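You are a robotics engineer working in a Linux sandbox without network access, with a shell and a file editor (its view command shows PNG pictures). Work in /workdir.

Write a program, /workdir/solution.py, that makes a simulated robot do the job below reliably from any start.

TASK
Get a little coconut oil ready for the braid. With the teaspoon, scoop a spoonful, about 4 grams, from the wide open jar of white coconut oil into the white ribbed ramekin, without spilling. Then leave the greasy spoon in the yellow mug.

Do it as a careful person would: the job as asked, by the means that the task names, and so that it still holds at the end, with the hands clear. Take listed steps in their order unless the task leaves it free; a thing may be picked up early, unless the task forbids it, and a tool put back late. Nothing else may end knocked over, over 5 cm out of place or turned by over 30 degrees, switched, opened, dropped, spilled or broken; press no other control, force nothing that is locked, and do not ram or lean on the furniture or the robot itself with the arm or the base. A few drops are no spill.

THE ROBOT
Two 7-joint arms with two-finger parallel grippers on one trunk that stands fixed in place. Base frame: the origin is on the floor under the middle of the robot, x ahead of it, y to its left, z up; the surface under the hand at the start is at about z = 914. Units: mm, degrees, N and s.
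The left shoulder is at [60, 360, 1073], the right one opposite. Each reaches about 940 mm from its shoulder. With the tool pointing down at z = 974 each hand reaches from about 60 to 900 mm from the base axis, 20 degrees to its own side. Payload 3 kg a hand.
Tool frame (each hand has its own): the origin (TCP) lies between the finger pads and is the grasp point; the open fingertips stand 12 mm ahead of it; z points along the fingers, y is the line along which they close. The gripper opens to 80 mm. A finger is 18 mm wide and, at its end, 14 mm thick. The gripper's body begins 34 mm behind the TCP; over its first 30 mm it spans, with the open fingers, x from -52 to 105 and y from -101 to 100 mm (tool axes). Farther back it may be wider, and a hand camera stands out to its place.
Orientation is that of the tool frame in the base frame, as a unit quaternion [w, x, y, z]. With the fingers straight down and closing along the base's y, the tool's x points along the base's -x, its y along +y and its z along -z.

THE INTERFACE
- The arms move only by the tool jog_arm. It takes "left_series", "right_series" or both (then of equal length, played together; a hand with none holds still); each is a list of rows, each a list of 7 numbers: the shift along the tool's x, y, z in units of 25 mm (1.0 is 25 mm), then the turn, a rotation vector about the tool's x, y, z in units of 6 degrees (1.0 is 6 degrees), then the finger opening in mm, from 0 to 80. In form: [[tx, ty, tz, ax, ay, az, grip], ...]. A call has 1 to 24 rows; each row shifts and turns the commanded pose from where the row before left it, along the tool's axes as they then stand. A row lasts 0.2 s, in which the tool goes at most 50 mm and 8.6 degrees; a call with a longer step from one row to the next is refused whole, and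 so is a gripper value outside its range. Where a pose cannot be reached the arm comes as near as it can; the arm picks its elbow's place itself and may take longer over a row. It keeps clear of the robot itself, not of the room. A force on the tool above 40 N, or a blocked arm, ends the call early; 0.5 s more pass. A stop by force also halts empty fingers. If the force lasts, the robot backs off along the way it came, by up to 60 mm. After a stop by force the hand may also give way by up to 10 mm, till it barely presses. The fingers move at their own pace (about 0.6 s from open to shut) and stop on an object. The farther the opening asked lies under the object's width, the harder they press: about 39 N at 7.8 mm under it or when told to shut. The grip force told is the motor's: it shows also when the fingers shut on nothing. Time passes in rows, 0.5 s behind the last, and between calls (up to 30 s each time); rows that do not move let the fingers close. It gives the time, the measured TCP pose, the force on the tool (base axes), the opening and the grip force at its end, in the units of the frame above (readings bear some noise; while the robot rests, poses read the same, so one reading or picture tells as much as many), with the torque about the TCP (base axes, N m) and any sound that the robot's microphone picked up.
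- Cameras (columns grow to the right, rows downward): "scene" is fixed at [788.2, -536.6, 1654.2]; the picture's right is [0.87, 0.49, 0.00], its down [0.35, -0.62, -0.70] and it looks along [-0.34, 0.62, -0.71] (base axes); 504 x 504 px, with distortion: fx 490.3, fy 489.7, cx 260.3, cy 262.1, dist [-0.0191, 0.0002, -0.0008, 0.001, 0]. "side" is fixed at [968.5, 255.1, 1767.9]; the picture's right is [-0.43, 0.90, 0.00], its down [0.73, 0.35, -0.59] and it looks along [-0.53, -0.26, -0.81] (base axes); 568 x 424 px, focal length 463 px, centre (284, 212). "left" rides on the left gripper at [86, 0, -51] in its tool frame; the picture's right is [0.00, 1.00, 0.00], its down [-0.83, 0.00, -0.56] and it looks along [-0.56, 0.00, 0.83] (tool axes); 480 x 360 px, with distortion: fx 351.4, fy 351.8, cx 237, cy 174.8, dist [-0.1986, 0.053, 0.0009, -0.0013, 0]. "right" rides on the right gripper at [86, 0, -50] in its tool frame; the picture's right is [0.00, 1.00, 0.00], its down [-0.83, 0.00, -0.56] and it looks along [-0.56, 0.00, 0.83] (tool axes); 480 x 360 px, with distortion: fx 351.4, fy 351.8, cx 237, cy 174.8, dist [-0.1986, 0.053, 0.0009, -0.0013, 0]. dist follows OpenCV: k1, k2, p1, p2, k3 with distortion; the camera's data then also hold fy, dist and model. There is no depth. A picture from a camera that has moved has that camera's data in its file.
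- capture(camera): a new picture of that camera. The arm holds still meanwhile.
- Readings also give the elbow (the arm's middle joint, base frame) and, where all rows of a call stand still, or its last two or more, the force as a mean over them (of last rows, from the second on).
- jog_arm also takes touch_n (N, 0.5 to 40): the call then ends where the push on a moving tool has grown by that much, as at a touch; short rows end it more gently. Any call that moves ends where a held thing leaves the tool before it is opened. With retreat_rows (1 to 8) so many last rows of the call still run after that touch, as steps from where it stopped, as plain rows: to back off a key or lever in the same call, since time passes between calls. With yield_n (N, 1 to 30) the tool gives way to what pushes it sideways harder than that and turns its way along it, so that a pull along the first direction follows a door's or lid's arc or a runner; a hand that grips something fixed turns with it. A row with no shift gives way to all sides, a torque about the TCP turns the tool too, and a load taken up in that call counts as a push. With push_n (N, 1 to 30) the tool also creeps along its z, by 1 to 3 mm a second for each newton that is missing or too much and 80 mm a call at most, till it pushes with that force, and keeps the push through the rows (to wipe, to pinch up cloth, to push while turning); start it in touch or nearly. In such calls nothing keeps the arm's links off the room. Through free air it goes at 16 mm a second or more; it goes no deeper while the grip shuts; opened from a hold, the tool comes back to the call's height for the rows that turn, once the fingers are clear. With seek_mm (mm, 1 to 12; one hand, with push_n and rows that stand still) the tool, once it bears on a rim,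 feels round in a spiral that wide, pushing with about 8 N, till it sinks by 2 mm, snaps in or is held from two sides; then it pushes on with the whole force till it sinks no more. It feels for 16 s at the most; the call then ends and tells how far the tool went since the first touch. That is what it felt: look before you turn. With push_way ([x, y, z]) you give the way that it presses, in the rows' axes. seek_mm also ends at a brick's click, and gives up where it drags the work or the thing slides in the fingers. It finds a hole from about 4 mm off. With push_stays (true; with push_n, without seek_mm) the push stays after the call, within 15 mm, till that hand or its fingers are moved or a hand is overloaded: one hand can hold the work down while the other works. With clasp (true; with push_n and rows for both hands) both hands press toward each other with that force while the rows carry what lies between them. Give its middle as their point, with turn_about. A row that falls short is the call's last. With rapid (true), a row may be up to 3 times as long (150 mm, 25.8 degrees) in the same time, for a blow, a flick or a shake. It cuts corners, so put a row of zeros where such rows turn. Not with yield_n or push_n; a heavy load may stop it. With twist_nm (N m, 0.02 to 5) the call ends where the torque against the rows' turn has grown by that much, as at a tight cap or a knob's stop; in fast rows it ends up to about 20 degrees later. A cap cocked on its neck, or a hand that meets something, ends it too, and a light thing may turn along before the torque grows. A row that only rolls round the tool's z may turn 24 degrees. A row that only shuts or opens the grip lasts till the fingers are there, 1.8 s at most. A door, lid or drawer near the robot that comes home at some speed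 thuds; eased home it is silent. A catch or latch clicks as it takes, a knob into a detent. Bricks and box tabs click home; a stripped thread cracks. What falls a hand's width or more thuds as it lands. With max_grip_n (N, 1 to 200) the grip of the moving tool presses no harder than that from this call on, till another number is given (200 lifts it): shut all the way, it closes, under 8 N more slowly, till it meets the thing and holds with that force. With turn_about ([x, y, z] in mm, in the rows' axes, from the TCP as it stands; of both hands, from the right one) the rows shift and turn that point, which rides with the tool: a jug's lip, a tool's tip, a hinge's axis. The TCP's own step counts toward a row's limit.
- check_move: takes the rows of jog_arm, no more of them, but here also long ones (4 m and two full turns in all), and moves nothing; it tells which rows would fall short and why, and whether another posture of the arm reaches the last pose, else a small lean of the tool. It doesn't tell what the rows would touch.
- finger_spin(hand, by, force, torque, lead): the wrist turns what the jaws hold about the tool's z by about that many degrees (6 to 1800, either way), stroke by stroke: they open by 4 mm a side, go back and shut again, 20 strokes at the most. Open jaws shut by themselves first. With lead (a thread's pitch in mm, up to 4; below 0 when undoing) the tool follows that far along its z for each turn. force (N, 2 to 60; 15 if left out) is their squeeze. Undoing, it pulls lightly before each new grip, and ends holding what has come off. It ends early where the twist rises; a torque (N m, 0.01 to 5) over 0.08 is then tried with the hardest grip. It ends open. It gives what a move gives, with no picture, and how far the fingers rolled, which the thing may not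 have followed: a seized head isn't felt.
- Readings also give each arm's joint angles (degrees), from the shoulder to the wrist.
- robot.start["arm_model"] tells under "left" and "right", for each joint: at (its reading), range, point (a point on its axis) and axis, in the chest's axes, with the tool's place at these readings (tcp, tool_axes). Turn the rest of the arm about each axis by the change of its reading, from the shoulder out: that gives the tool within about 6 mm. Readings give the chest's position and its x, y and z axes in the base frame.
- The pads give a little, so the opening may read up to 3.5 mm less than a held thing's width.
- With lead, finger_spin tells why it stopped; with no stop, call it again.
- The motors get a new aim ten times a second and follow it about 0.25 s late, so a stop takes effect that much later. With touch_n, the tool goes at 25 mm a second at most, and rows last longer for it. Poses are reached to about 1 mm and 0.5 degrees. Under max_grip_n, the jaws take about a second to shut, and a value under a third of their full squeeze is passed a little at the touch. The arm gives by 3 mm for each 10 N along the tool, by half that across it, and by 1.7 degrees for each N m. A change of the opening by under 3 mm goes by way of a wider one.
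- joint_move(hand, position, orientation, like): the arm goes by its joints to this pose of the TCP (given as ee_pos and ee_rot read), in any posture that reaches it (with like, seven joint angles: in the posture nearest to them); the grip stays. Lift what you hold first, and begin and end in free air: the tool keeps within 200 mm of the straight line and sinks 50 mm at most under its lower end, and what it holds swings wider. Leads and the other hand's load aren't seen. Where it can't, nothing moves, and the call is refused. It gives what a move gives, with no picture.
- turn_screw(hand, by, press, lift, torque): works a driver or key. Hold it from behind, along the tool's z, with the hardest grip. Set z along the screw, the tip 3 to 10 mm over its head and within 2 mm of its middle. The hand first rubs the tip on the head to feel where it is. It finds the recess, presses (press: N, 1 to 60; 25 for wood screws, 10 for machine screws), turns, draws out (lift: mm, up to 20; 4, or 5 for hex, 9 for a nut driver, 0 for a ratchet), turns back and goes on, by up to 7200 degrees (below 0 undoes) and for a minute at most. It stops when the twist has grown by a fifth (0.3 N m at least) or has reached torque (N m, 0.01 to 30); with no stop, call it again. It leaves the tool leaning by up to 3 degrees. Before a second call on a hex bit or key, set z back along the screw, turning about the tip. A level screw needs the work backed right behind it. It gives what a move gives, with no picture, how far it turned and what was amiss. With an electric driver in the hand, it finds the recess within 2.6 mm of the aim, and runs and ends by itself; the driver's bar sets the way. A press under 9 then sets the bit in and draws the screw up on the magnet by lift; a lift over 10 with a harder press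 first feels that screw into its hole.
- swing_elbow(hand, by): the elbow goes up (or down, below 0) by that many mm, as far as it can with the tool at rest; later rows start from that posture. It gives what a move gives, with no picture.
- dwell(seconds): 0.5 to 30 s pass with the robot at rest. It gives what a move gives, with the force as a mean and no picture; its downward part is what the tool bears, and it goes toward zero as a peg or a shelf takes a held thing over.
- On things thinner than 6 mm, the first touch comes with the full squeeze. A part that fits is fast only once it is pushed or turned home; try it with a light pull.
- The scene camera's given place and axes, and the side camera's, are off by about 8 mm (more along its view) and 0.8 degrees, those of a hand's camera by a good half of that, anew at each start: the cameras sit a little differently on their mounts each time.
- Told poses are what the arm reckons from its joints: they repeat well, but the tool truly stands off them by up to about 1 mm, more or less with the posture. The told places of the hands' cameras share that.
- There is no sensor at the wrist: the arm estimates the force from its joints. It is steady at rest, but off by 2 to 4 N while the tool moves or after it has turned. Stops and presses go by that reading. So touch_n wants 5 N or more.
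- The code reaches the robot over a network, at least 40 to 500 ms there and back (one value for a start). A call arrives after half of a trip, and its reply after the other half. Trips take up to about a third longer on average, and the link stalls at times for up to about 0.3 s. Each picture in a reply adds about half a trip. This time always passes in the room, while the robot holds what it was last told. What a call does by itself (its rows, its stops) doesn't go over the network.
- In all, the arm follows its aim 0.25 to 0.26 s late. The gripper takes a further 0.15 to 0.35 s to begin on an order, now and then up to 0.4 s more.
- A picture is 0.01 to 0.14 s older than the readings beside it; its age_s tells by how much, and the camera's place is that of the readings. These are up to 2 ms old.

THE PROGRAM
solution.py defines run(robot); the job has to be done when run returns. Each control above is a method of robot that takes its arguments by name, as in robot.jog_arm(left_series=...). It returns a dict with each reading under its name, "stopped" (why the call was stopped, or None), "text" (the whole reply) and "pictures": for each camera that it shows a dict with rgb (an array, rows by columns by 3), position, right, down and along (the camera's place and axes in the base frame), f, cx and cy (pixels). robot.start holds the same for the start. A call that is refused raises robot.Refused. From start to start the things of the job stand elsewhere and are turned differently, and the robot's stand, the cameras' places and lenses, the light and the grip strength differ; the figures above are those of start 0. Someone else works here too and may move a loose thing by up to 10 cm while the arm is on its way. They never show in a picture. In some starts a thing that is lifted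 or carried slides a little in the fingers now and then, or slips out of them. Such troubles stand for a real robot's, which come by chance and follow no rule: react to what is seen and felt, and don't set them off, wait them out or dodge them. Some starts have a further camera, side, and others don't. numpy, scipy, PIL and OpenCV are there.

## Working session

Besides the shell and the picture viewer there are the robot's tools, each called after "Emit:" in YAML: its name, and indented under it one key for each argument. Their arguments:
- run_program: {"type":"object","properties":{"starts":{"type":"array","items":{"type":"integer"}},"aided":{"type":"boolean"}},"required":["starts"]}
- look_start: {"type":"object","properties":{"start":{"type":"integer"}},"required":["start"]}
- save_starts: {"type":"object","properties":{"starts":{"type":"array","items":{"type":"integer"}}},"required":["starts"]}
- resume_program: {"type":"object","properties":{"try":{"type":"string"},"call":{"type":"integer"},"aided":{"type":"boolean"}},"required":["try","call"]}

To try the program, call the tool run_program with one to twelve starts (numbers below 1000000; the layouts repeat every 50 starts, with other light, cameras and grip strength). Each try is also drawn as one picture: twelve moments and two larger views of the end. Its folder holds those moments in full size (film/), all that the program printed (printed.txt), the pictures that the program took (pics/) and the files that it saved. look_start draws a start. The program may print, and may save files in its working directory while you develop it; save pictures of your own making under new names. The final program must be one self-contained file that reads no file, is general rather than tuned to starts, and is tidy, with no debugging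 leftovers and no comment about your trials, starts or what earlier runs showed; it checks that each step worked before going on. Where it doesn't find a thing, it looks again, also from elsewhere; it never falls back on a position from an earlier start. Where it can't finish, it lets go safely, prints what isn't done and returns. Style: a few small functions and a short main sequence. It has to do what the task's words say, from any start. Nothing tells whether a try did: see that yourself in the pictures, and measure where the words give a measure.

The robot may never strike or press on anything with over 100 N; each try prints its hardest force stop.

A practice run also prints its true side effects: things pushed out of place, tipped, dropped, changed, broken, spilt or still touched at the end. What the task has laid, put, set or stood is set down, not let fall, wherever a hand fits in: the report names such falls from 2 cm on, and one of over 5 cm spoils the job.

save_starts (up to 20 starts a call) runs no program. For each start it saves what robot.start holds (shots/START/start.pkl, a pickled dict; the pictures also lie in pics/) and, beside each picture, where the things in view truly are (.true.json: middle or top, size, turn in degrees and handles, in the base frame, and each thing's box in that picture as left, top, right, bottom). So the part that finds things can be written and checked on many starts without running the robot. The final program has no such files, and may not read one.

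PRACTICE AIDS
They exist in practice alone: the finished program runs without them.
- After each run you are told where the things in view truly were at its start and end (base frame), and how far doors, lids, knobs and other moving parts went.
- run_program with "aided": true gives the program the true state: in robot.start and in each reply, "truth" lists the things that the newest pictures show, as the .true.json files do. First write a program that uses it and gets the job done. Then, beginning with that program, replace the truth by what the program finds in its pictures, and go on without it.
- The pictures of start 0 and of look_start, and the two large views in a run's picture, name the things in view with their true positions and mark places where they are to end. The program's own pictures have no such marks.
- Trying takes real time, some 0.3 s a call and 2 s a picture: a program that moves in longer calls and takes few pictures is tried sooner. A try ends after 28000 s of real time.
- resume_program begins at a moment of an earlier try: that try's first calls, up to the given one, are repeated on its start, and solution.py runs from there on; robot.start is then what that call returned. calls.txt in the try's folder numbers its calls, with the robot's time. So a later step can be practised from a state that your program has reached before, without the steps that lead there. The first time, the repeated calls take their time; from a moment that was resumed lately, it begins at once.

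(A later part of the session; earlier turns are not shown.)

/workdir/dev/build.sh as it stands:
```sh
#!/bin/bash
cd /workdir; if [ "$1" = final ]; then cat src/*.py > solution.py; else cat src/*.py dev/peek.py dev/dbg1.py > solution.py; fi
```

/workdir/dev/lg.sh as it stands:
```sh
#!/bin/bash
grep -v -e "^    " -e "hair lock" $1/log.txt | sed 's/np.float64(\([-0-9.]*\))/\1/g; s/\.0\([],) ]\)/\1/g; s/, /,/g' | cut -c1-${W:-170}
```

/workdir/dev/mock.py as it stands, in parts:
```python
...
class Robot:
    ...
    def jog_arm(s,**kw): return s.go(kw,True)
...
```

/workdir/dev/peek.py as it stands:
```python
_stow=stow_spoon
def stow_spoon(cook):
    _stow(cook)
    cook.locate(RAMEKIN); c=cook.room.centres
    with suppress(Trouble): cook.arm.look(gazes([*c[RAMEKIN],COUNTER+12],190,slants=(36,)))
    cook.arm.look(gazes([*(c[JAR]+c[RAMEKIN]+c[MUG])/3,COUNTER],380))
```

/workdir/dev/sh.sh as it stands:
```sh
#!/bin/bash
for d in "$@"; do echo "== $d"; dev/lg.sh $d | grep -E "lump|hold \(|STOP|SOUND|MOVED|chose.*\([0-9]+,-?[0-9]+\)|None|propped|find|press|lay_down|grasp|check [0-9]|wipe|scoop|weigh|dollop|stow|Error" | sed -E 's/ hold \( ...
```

View /workdir/tmp/m.png

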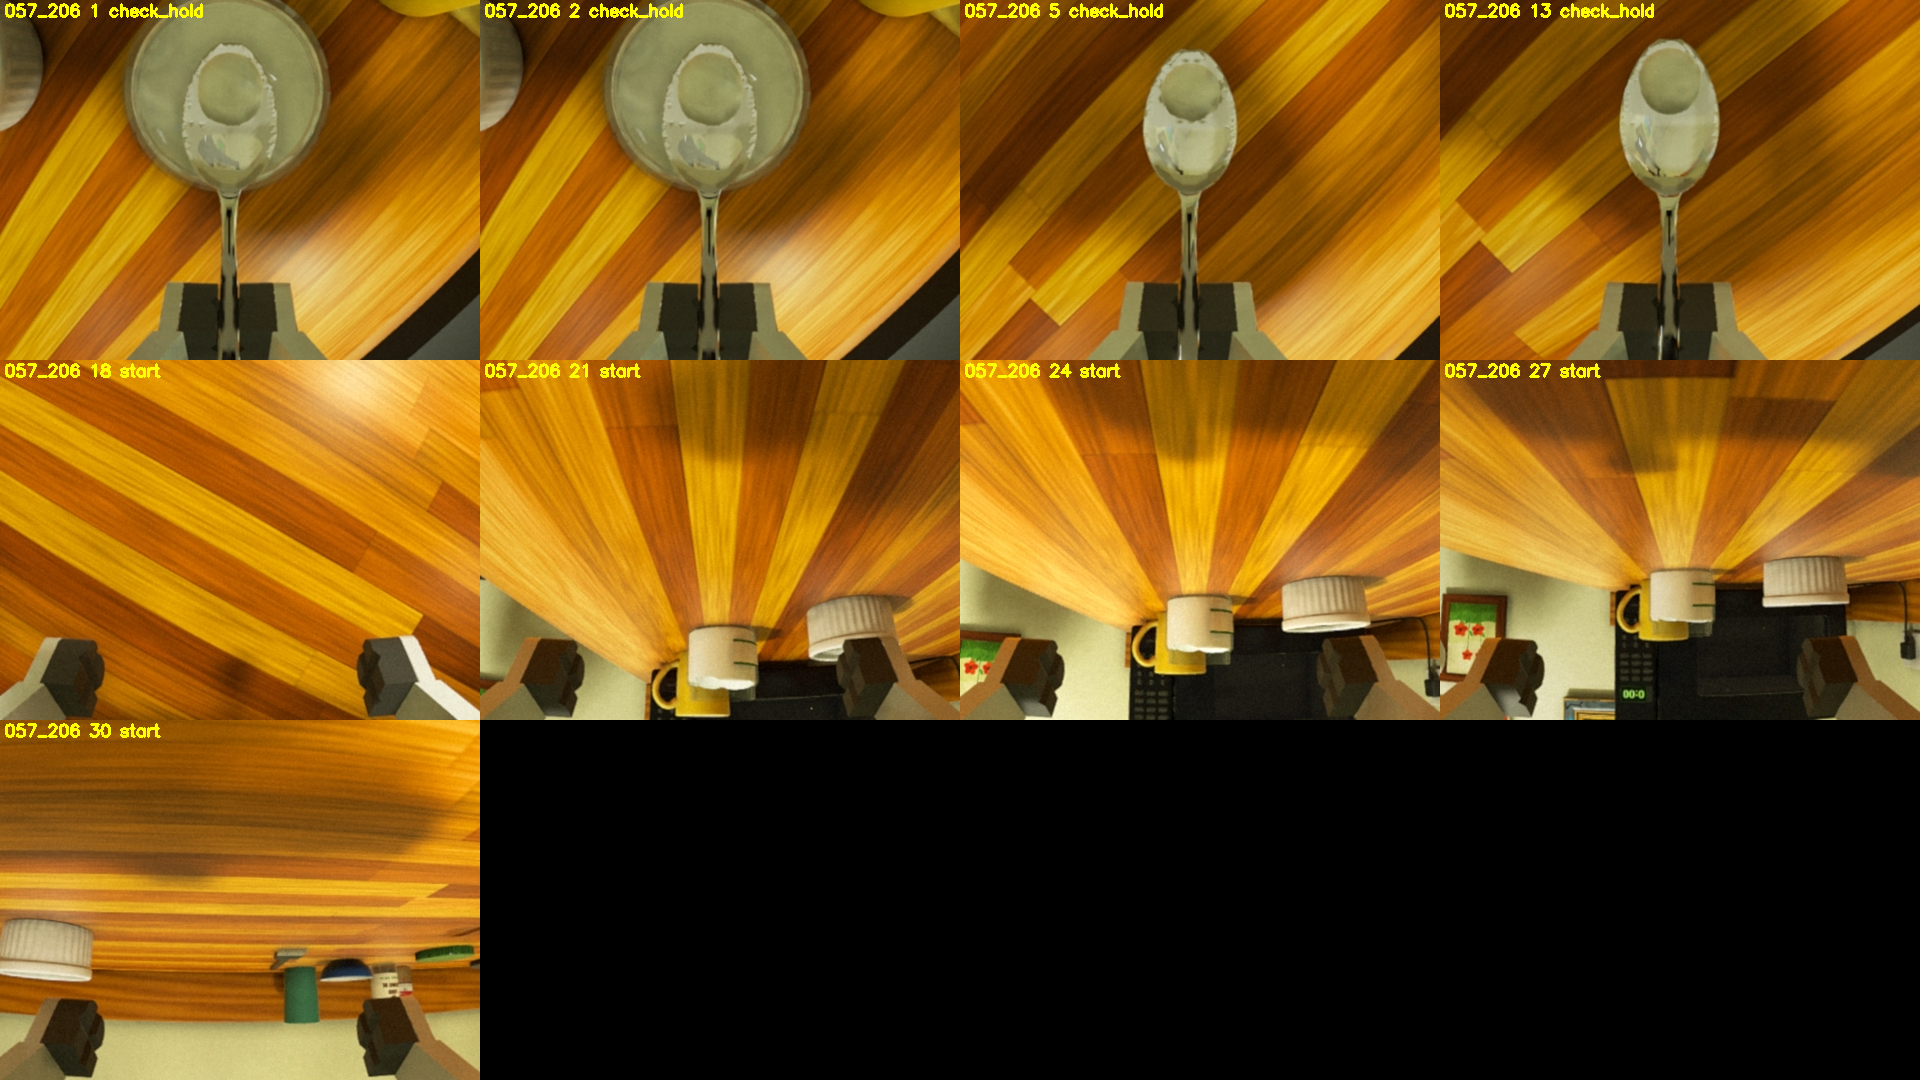

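View /workdir/runs/057_start206/film.png

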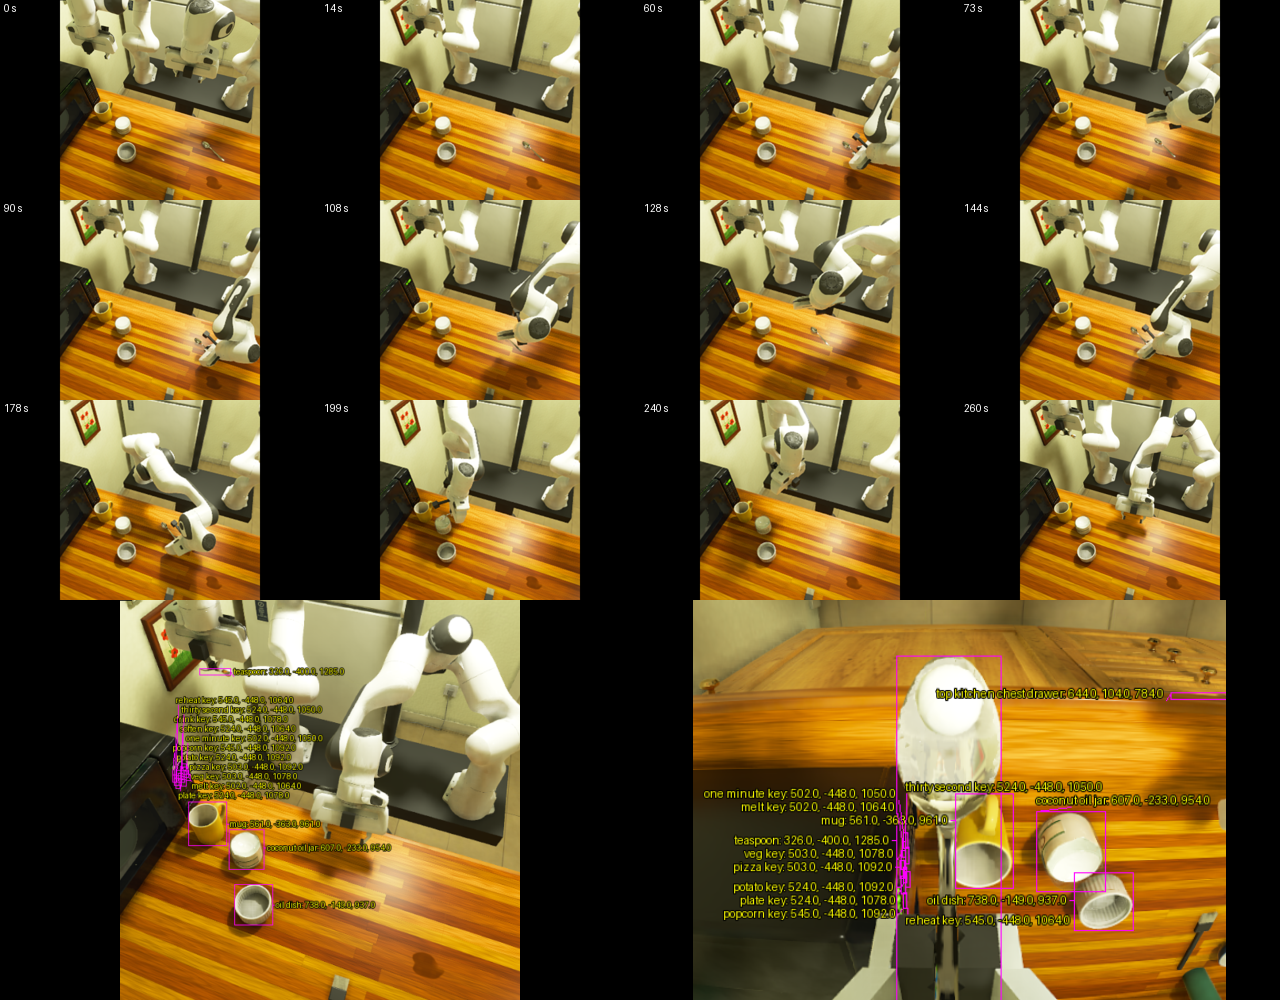

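```bash
cd /workdir && cat > solution.py <<'EOF'
import numpy as np
from scipy.spatial.transform import Rotation
def run(robot):
    R=Rotation.from_quat(np.roll(robot.start['right_ee_rot'],-1))
    up=R.inv().apply([0,0,0.6]); side=R.inv().apply([-0.3,0.55,0])
    robot.jog_arm(right_series=[[*up,0,0,0,0]]*7+[[*side,0,0,0,0]]*7)
EOF
```

```text
(no output)
```

Emit:
resume_program:
  try: "056_start245"
  call: 70

```text
start 245: the program ran to its end; ended at 169 s after 1 calls; force stops 0; side effects: spilled 4 ml or g; spoon is still touched; something was spilt; picture: runs/058_start245/film.png
truly, at the start (base frame, mm): teaspoon middle [624.0, 384.0, 921.0], turned 46.0 degrees; coconut oil jar middle [505.0, -115.0, 954.0], turned -3.0 degrees; oil dish middle [781.0, -98.0, 937.0], turned 135.0 degrees; mug middle [634.0, -137.0, 961.0], turned 74.0 degrees; pizza key middle [553.0, -398.0, 1092.0], slid to -0.0 (shut 0.0, open 2.0); potato key middle [574.0, -398.0, 1092.0], slid to -0.0 (shut 0.0, open 2.0); popcorn key middle [595.0, -398.0, 1092.0], slid to -0.0 (shut 0.0, open 2.0); veg key middle [553.0, -398.0, 1078.0], slid to -0.0 (shut 0.0, open 2.0); plate key middle [574.0, -398.0, 1078.0], slid to -0.0 (shut 0.0, open 2.0); drink key middle [595.0, -398.0, 1078.0], slid to -0.0 (shut 0.0, open 2.0); melt key middle [552.0, -398.0, 1064.0], slid to -0.0 (shut 0.0, open 2.0); soften key middle [574.0, -398.0, 1064.0], slid to -0.0 (shut 0.0, open 2.0); reheat key middle [595.0, -398.0, 1064.0], slid to -0.0 (shut 0.0, open 2.0); one minute key middle [552.0, -398.0, 1050.0], slid to -0.0 (shut 0.0, open 2.0); thirty second key middle [574.0, -398.0, 1050.0], slid to -0.0 (shut 0.0, open 2.0); ten second key middle [595.0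, -398.0, 1050.0], slid to -0.0 (shut 0.0, open 2.0)
truly, at the end (base frame, mm): teaspoon middle [709.0, 12.0, 1127.0], turned -46.0 degrees; coconut oil jar middle [505.0, -115.0, 954.0], turned -3.0 degrees; oil dish middle [781.0, -98.0, 937.0], turned 135.0 degrees; mug middle [634.0, -137.0, 961.0], turned 74.0 degrees; oil brush middle [970.0, 165.0, 918.0], turned -177.0 degrees; coconut oil lump middle [995.0, 275.0, 930.0]; melting dish middle [995.0, 275.0, 929.0], turned 180.0 degrees
truly, parts that move: pizza key slides from 0 (shut) to 2 (open) mm: -0 at the start, -0 to -0 on the way, -0 at the end; potato key slides from 0 (shut) to 2 (open) mm: -0 at the start, -0 to -0 on the way, -0 at the end; popcorn key slides from 0 (shut) to 2 (open) mm: -0 at the start, -0 to -0 on the way, -0 at the end; veg key slides from 0 (shut) to 2 (open) mm: -0 at the start, -0 to -0 on the way, -0 at the end; plate key slides from 0 (shut) to 2 (open) mm: -0 at the start, -0 to -0 on the way, -0 at the end; drink key slides from 0 (shut) to 2 (open) mm: -0 at the start, -0 to -0 on the way, -0 at the end; melt key slides from 0 (shut) to 2 (open) mm: -0 at the start, -0 to -0 on the way, -0 at the end; soften key slides from 0 (shut) to 2 (open) mm: -0 at the start, -0 to -0 on the way, -0 at the end
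```

Emit:
resume_program:
  try: "056_start247"
  call: 92

```text
start 247: the program ran to its end; ended at 170 s after 1 calls; force stops 0; side effects: spilled 5 ml or g; spoon is still touched; something was spilt; picture: runs/059_start247/film.png
truly, at the start (base frame, mm): teaspoon middle [647.0, 268.0, 921.0], turned 162.0 degrees; coconut oil jar middle [624.0, -48.0, 954.0], turned -12.0 degrees; oil dish middle [838.0, -81.0, 937.0], turned 47.0 degrees; mug middle [734.0, -239.0, 961.0], turned -69.0 degrees; popcorn key middle [595.0, -448.0, 1092.0], slid to -0.0 (shut 0.0, open 2.0); potato key middle [574.0, -448.0, 1092.0], slid to -0.0 (shut 0.0, open 2.0); pizza key middle [553.0, -448.0, 1092.0], slid to -0.0 (shut 0.0, open 2.0); drink key middle [595.0, -448.0, 1078.0], slid to -0.0 (shut 0.0, open 2.0); plate key middle [574.0, -448.0, 1078.0], slid to -0.0 (shut 0.0, open 2.0); veg key middle [553.0, -448.0, 1078.0], slid to -0.0 (shut 0.0, open 2.0); reheat key middle [595.0, -448.0, 1064.0], slid to -0.0 (shut 0.0, open 2.0); soften key middle [574.0, -448.0, 1064.0], slid to -0.0 (shut 0.0, open 2.0); melt key middle [552.0, -448.0, 1064.0], slid to -0.0 (shut 0.0, open 2.0); ten second key middle [595.0, -448.0, 1050.0], slid to -0.0 (shut 0.0, open 2.0); thirty second key middle [574.0, -448.0, 1050.0], slid to -0.0 (shut 0.0, open 2.0); one minute key middle [552.0, -448.0, 1050.0], slid to -0.0 (shut 0.0, open 2.0)
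truly, at the end (base frame, mm): teaspoon middle [766.0, 23.0, 1127.0], turned -15.0 degrees; coconut oil jar middle [624.0, -48.0, 954.0], turned -12.0 degrees; oil dish middle [838.0, -81.0, 937.0], turned 47.0 degrees; mug middle [734.0, -239.0, 961.0], turned -69.0 degrees; oil brush middle [970.0, 115.0, 918.0], turned -177.0 degrees; coconut oil lump middle [995.0, 225.0, 930.0]; melting dish middle [995.0, 225.0, 929.0], turned 180.0 degrees; coconut oil lid middle [910.0, 350.0, 920.0], turned 180.0 degrees; brush pot middle [1110.0, 180.0, 964.0], turned 180.0 degrees; coconut oil bottle middle [1050.0, 320.0, 984.0], turned -100.0 degrees
truly, parts that move: popcorn key slides from 0 (shut) to 2 (open) mm: -0 at the start, -0 to -0 on the way, -0 at the end; potato key slides from 0 (shut) to 2 (open) mm: -0 at the start, -0 to -0 on the way, -0 at the end; pizza key slides from 0 (shut) to 2 (open) mm: -0 at the start, -0 to -0 on the way, -0 at the end; drink key slides from 0 (shut) to 2 (open) mm: -0 at the start, -0 to -0 on the way, -0 at the end; plate key slides from 0 (shut) to 2 (open) mm: -0 at the start, -0 to -0 on the way, -0 at the end; veg key slides from 0 (shut) to 2 (open) mm: -0 at the start, -0 to -0 on the way, -0 at the end; reheat key slides from 0 (shut) to 2 (open) mm: -0 at the start, -0 to -0 on the way, -0 at the end; soften key slides from 0 (shut) to 2 (open) mm: -0 at the start, -0 to -0 on the way, -0 at the end
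```

Emit:
resume_program:
  try: "056_start206"
  call: 145

```text
start 206: the program ran to its end; ended at 237 s after 1 calls; force stops 0; side effects: spoon is still touched; picture: runs/060_start206/film.png
truly, at the start (base frame, mm): teaspoon middle [576.0, 258.0, 921.0], turned -116.0 degrees; coconut oil jar middle [607.0, -233.0, 954.0], turned 48.0 degrees; oil dish middle [738.0, -149.0, 937.0], turned 68.0 degrees; mug middle [561.0, -363.0, 961.0], turned 168.0 degrees; pizza key middle [503.0, -448.0, 1092.0], slid to -0.0 (shut 0.0, open 2.0); potato key middle [524.0, -448.0, 1092.0], slid to -0.0 (shut 0.0, open 2.0); popcorn key middle [545.0, -448.0, 1092.0], slid to -0.0 (shut 0.0, open 2.0); veg key middle [503.0, -448.0, 1078.0], slid to -0.0 (shut 0.0, open 2.0); plate key middle [524.0, -448.0, 1078.0], slid to -0.0 (shut 0.0, open 2.0); drink key middle [545.0, -448.0, 1078.0], slid to -0.0 (shut 0.0, open 2.0); melt key middle [502.0, -448.0, 1064.0], slid to -0.0 (shut 0.0, open 2.0); soften key middle [524.0, -448.0, 1064.0], slid to -0.0 (shut 0.0, open 2.0); reheat key middle [545.0, -448.0, 1064.0], slid to -0.0 (shut 0.0, open 2.0); one minute key middle [502.0, -448.0, 1050.0], slid to -0.0 (shut 0.0, open 2.0); thirty second key middle [524.0, -448.0, 1050.0], slid to -0.0 (shut 0.0, open 2.0); ten second key middle [545.0, -448.0, 1050.0], slid to -0.0 (shut 0.0, open 2.0)
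truly, at the end (base frame, mm): teaspoon middle [660.0, -10.0, 1105.0], turned -61.0 degrees; coconut oil jar middle [607.0, -233.0, 954.0], turned 48.0 degrees; oil dish middle [738.0, -149.0, 937.0], turned 68.0 degrees; mug middle [561.0, -363.0, 961.0], turned 168.0 degrees; oil brush middle [920.0, 115.0, 918.0], turned -177.0 degrees; top kitchen chest drawer middle [644.0, 104.0, 784.0], slid to 0.0 (shut 0.0, open 455.0); coconut oil lump middle [945.0, 225.0, 930.0]; melting dish middle [945.0, 225.0, 929.0], turned 180.0 degrees
truly, parts that move: pizza key slides from 0 (shut) to 2 (open) mm: -0 at the start, -0 to -0 on the way, -0 at the end; potato key slides from 0 (shut) to 2 (open) mm: -0 at the start, -0 to -0 on the way, -0 at the end; popcorn key slides from 0 (shut) to 2 (open) mm: -0 at the start, -0 to -0 on the way, -0 at the end; veg key slides from 0 (shut) to 2 (open) mm: -0 at the start, -0 to -0 on the way, -0 at the end; plate key slides from 0 (shut) to 2 (open) mm: -0 at the start, -0 to -0 on the way, -0 at the end; drink key slides from 0 (shut) to 2 (open) mm: -0 at the start, -0 to -0 on the way, -0 at the end; melt key slides from 0 (shut) to 2 (open) mm: -0 at the start, -0 to -0 on the way, -0 at the end; soften key slides from 0 (shut) to 2 (open) mm: -0 at the start, -0 to -0 on the way, -0 at the end
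```

```bash
cd /workdir && dev/build.sh && sed -i 's/grep -E "lump|hold \\(|STOP|SOUND|MOVED|chose.\*\\(\[0-9\]+,-?\[0-9\]+\\)|None|/grep -v refit | grep -E "lump|STOP|SOUND|MOVED|drag|turn_over|None|/' dev/sh.sh && cat dev/sh.sh | head -3 | cut -c1-200
```

```text
#!/bin/bash
for d in "$@"; do echo "== $d"; dev/lg.sh $d | grep -v refit | grep -E "lump|STOP|SOUND|MOVED|drag|turn_over|None|propped|find|press|lay_down|grasp|check [0-9]|wipe|scoop|weigh|dollop|stow|Error" | se
```

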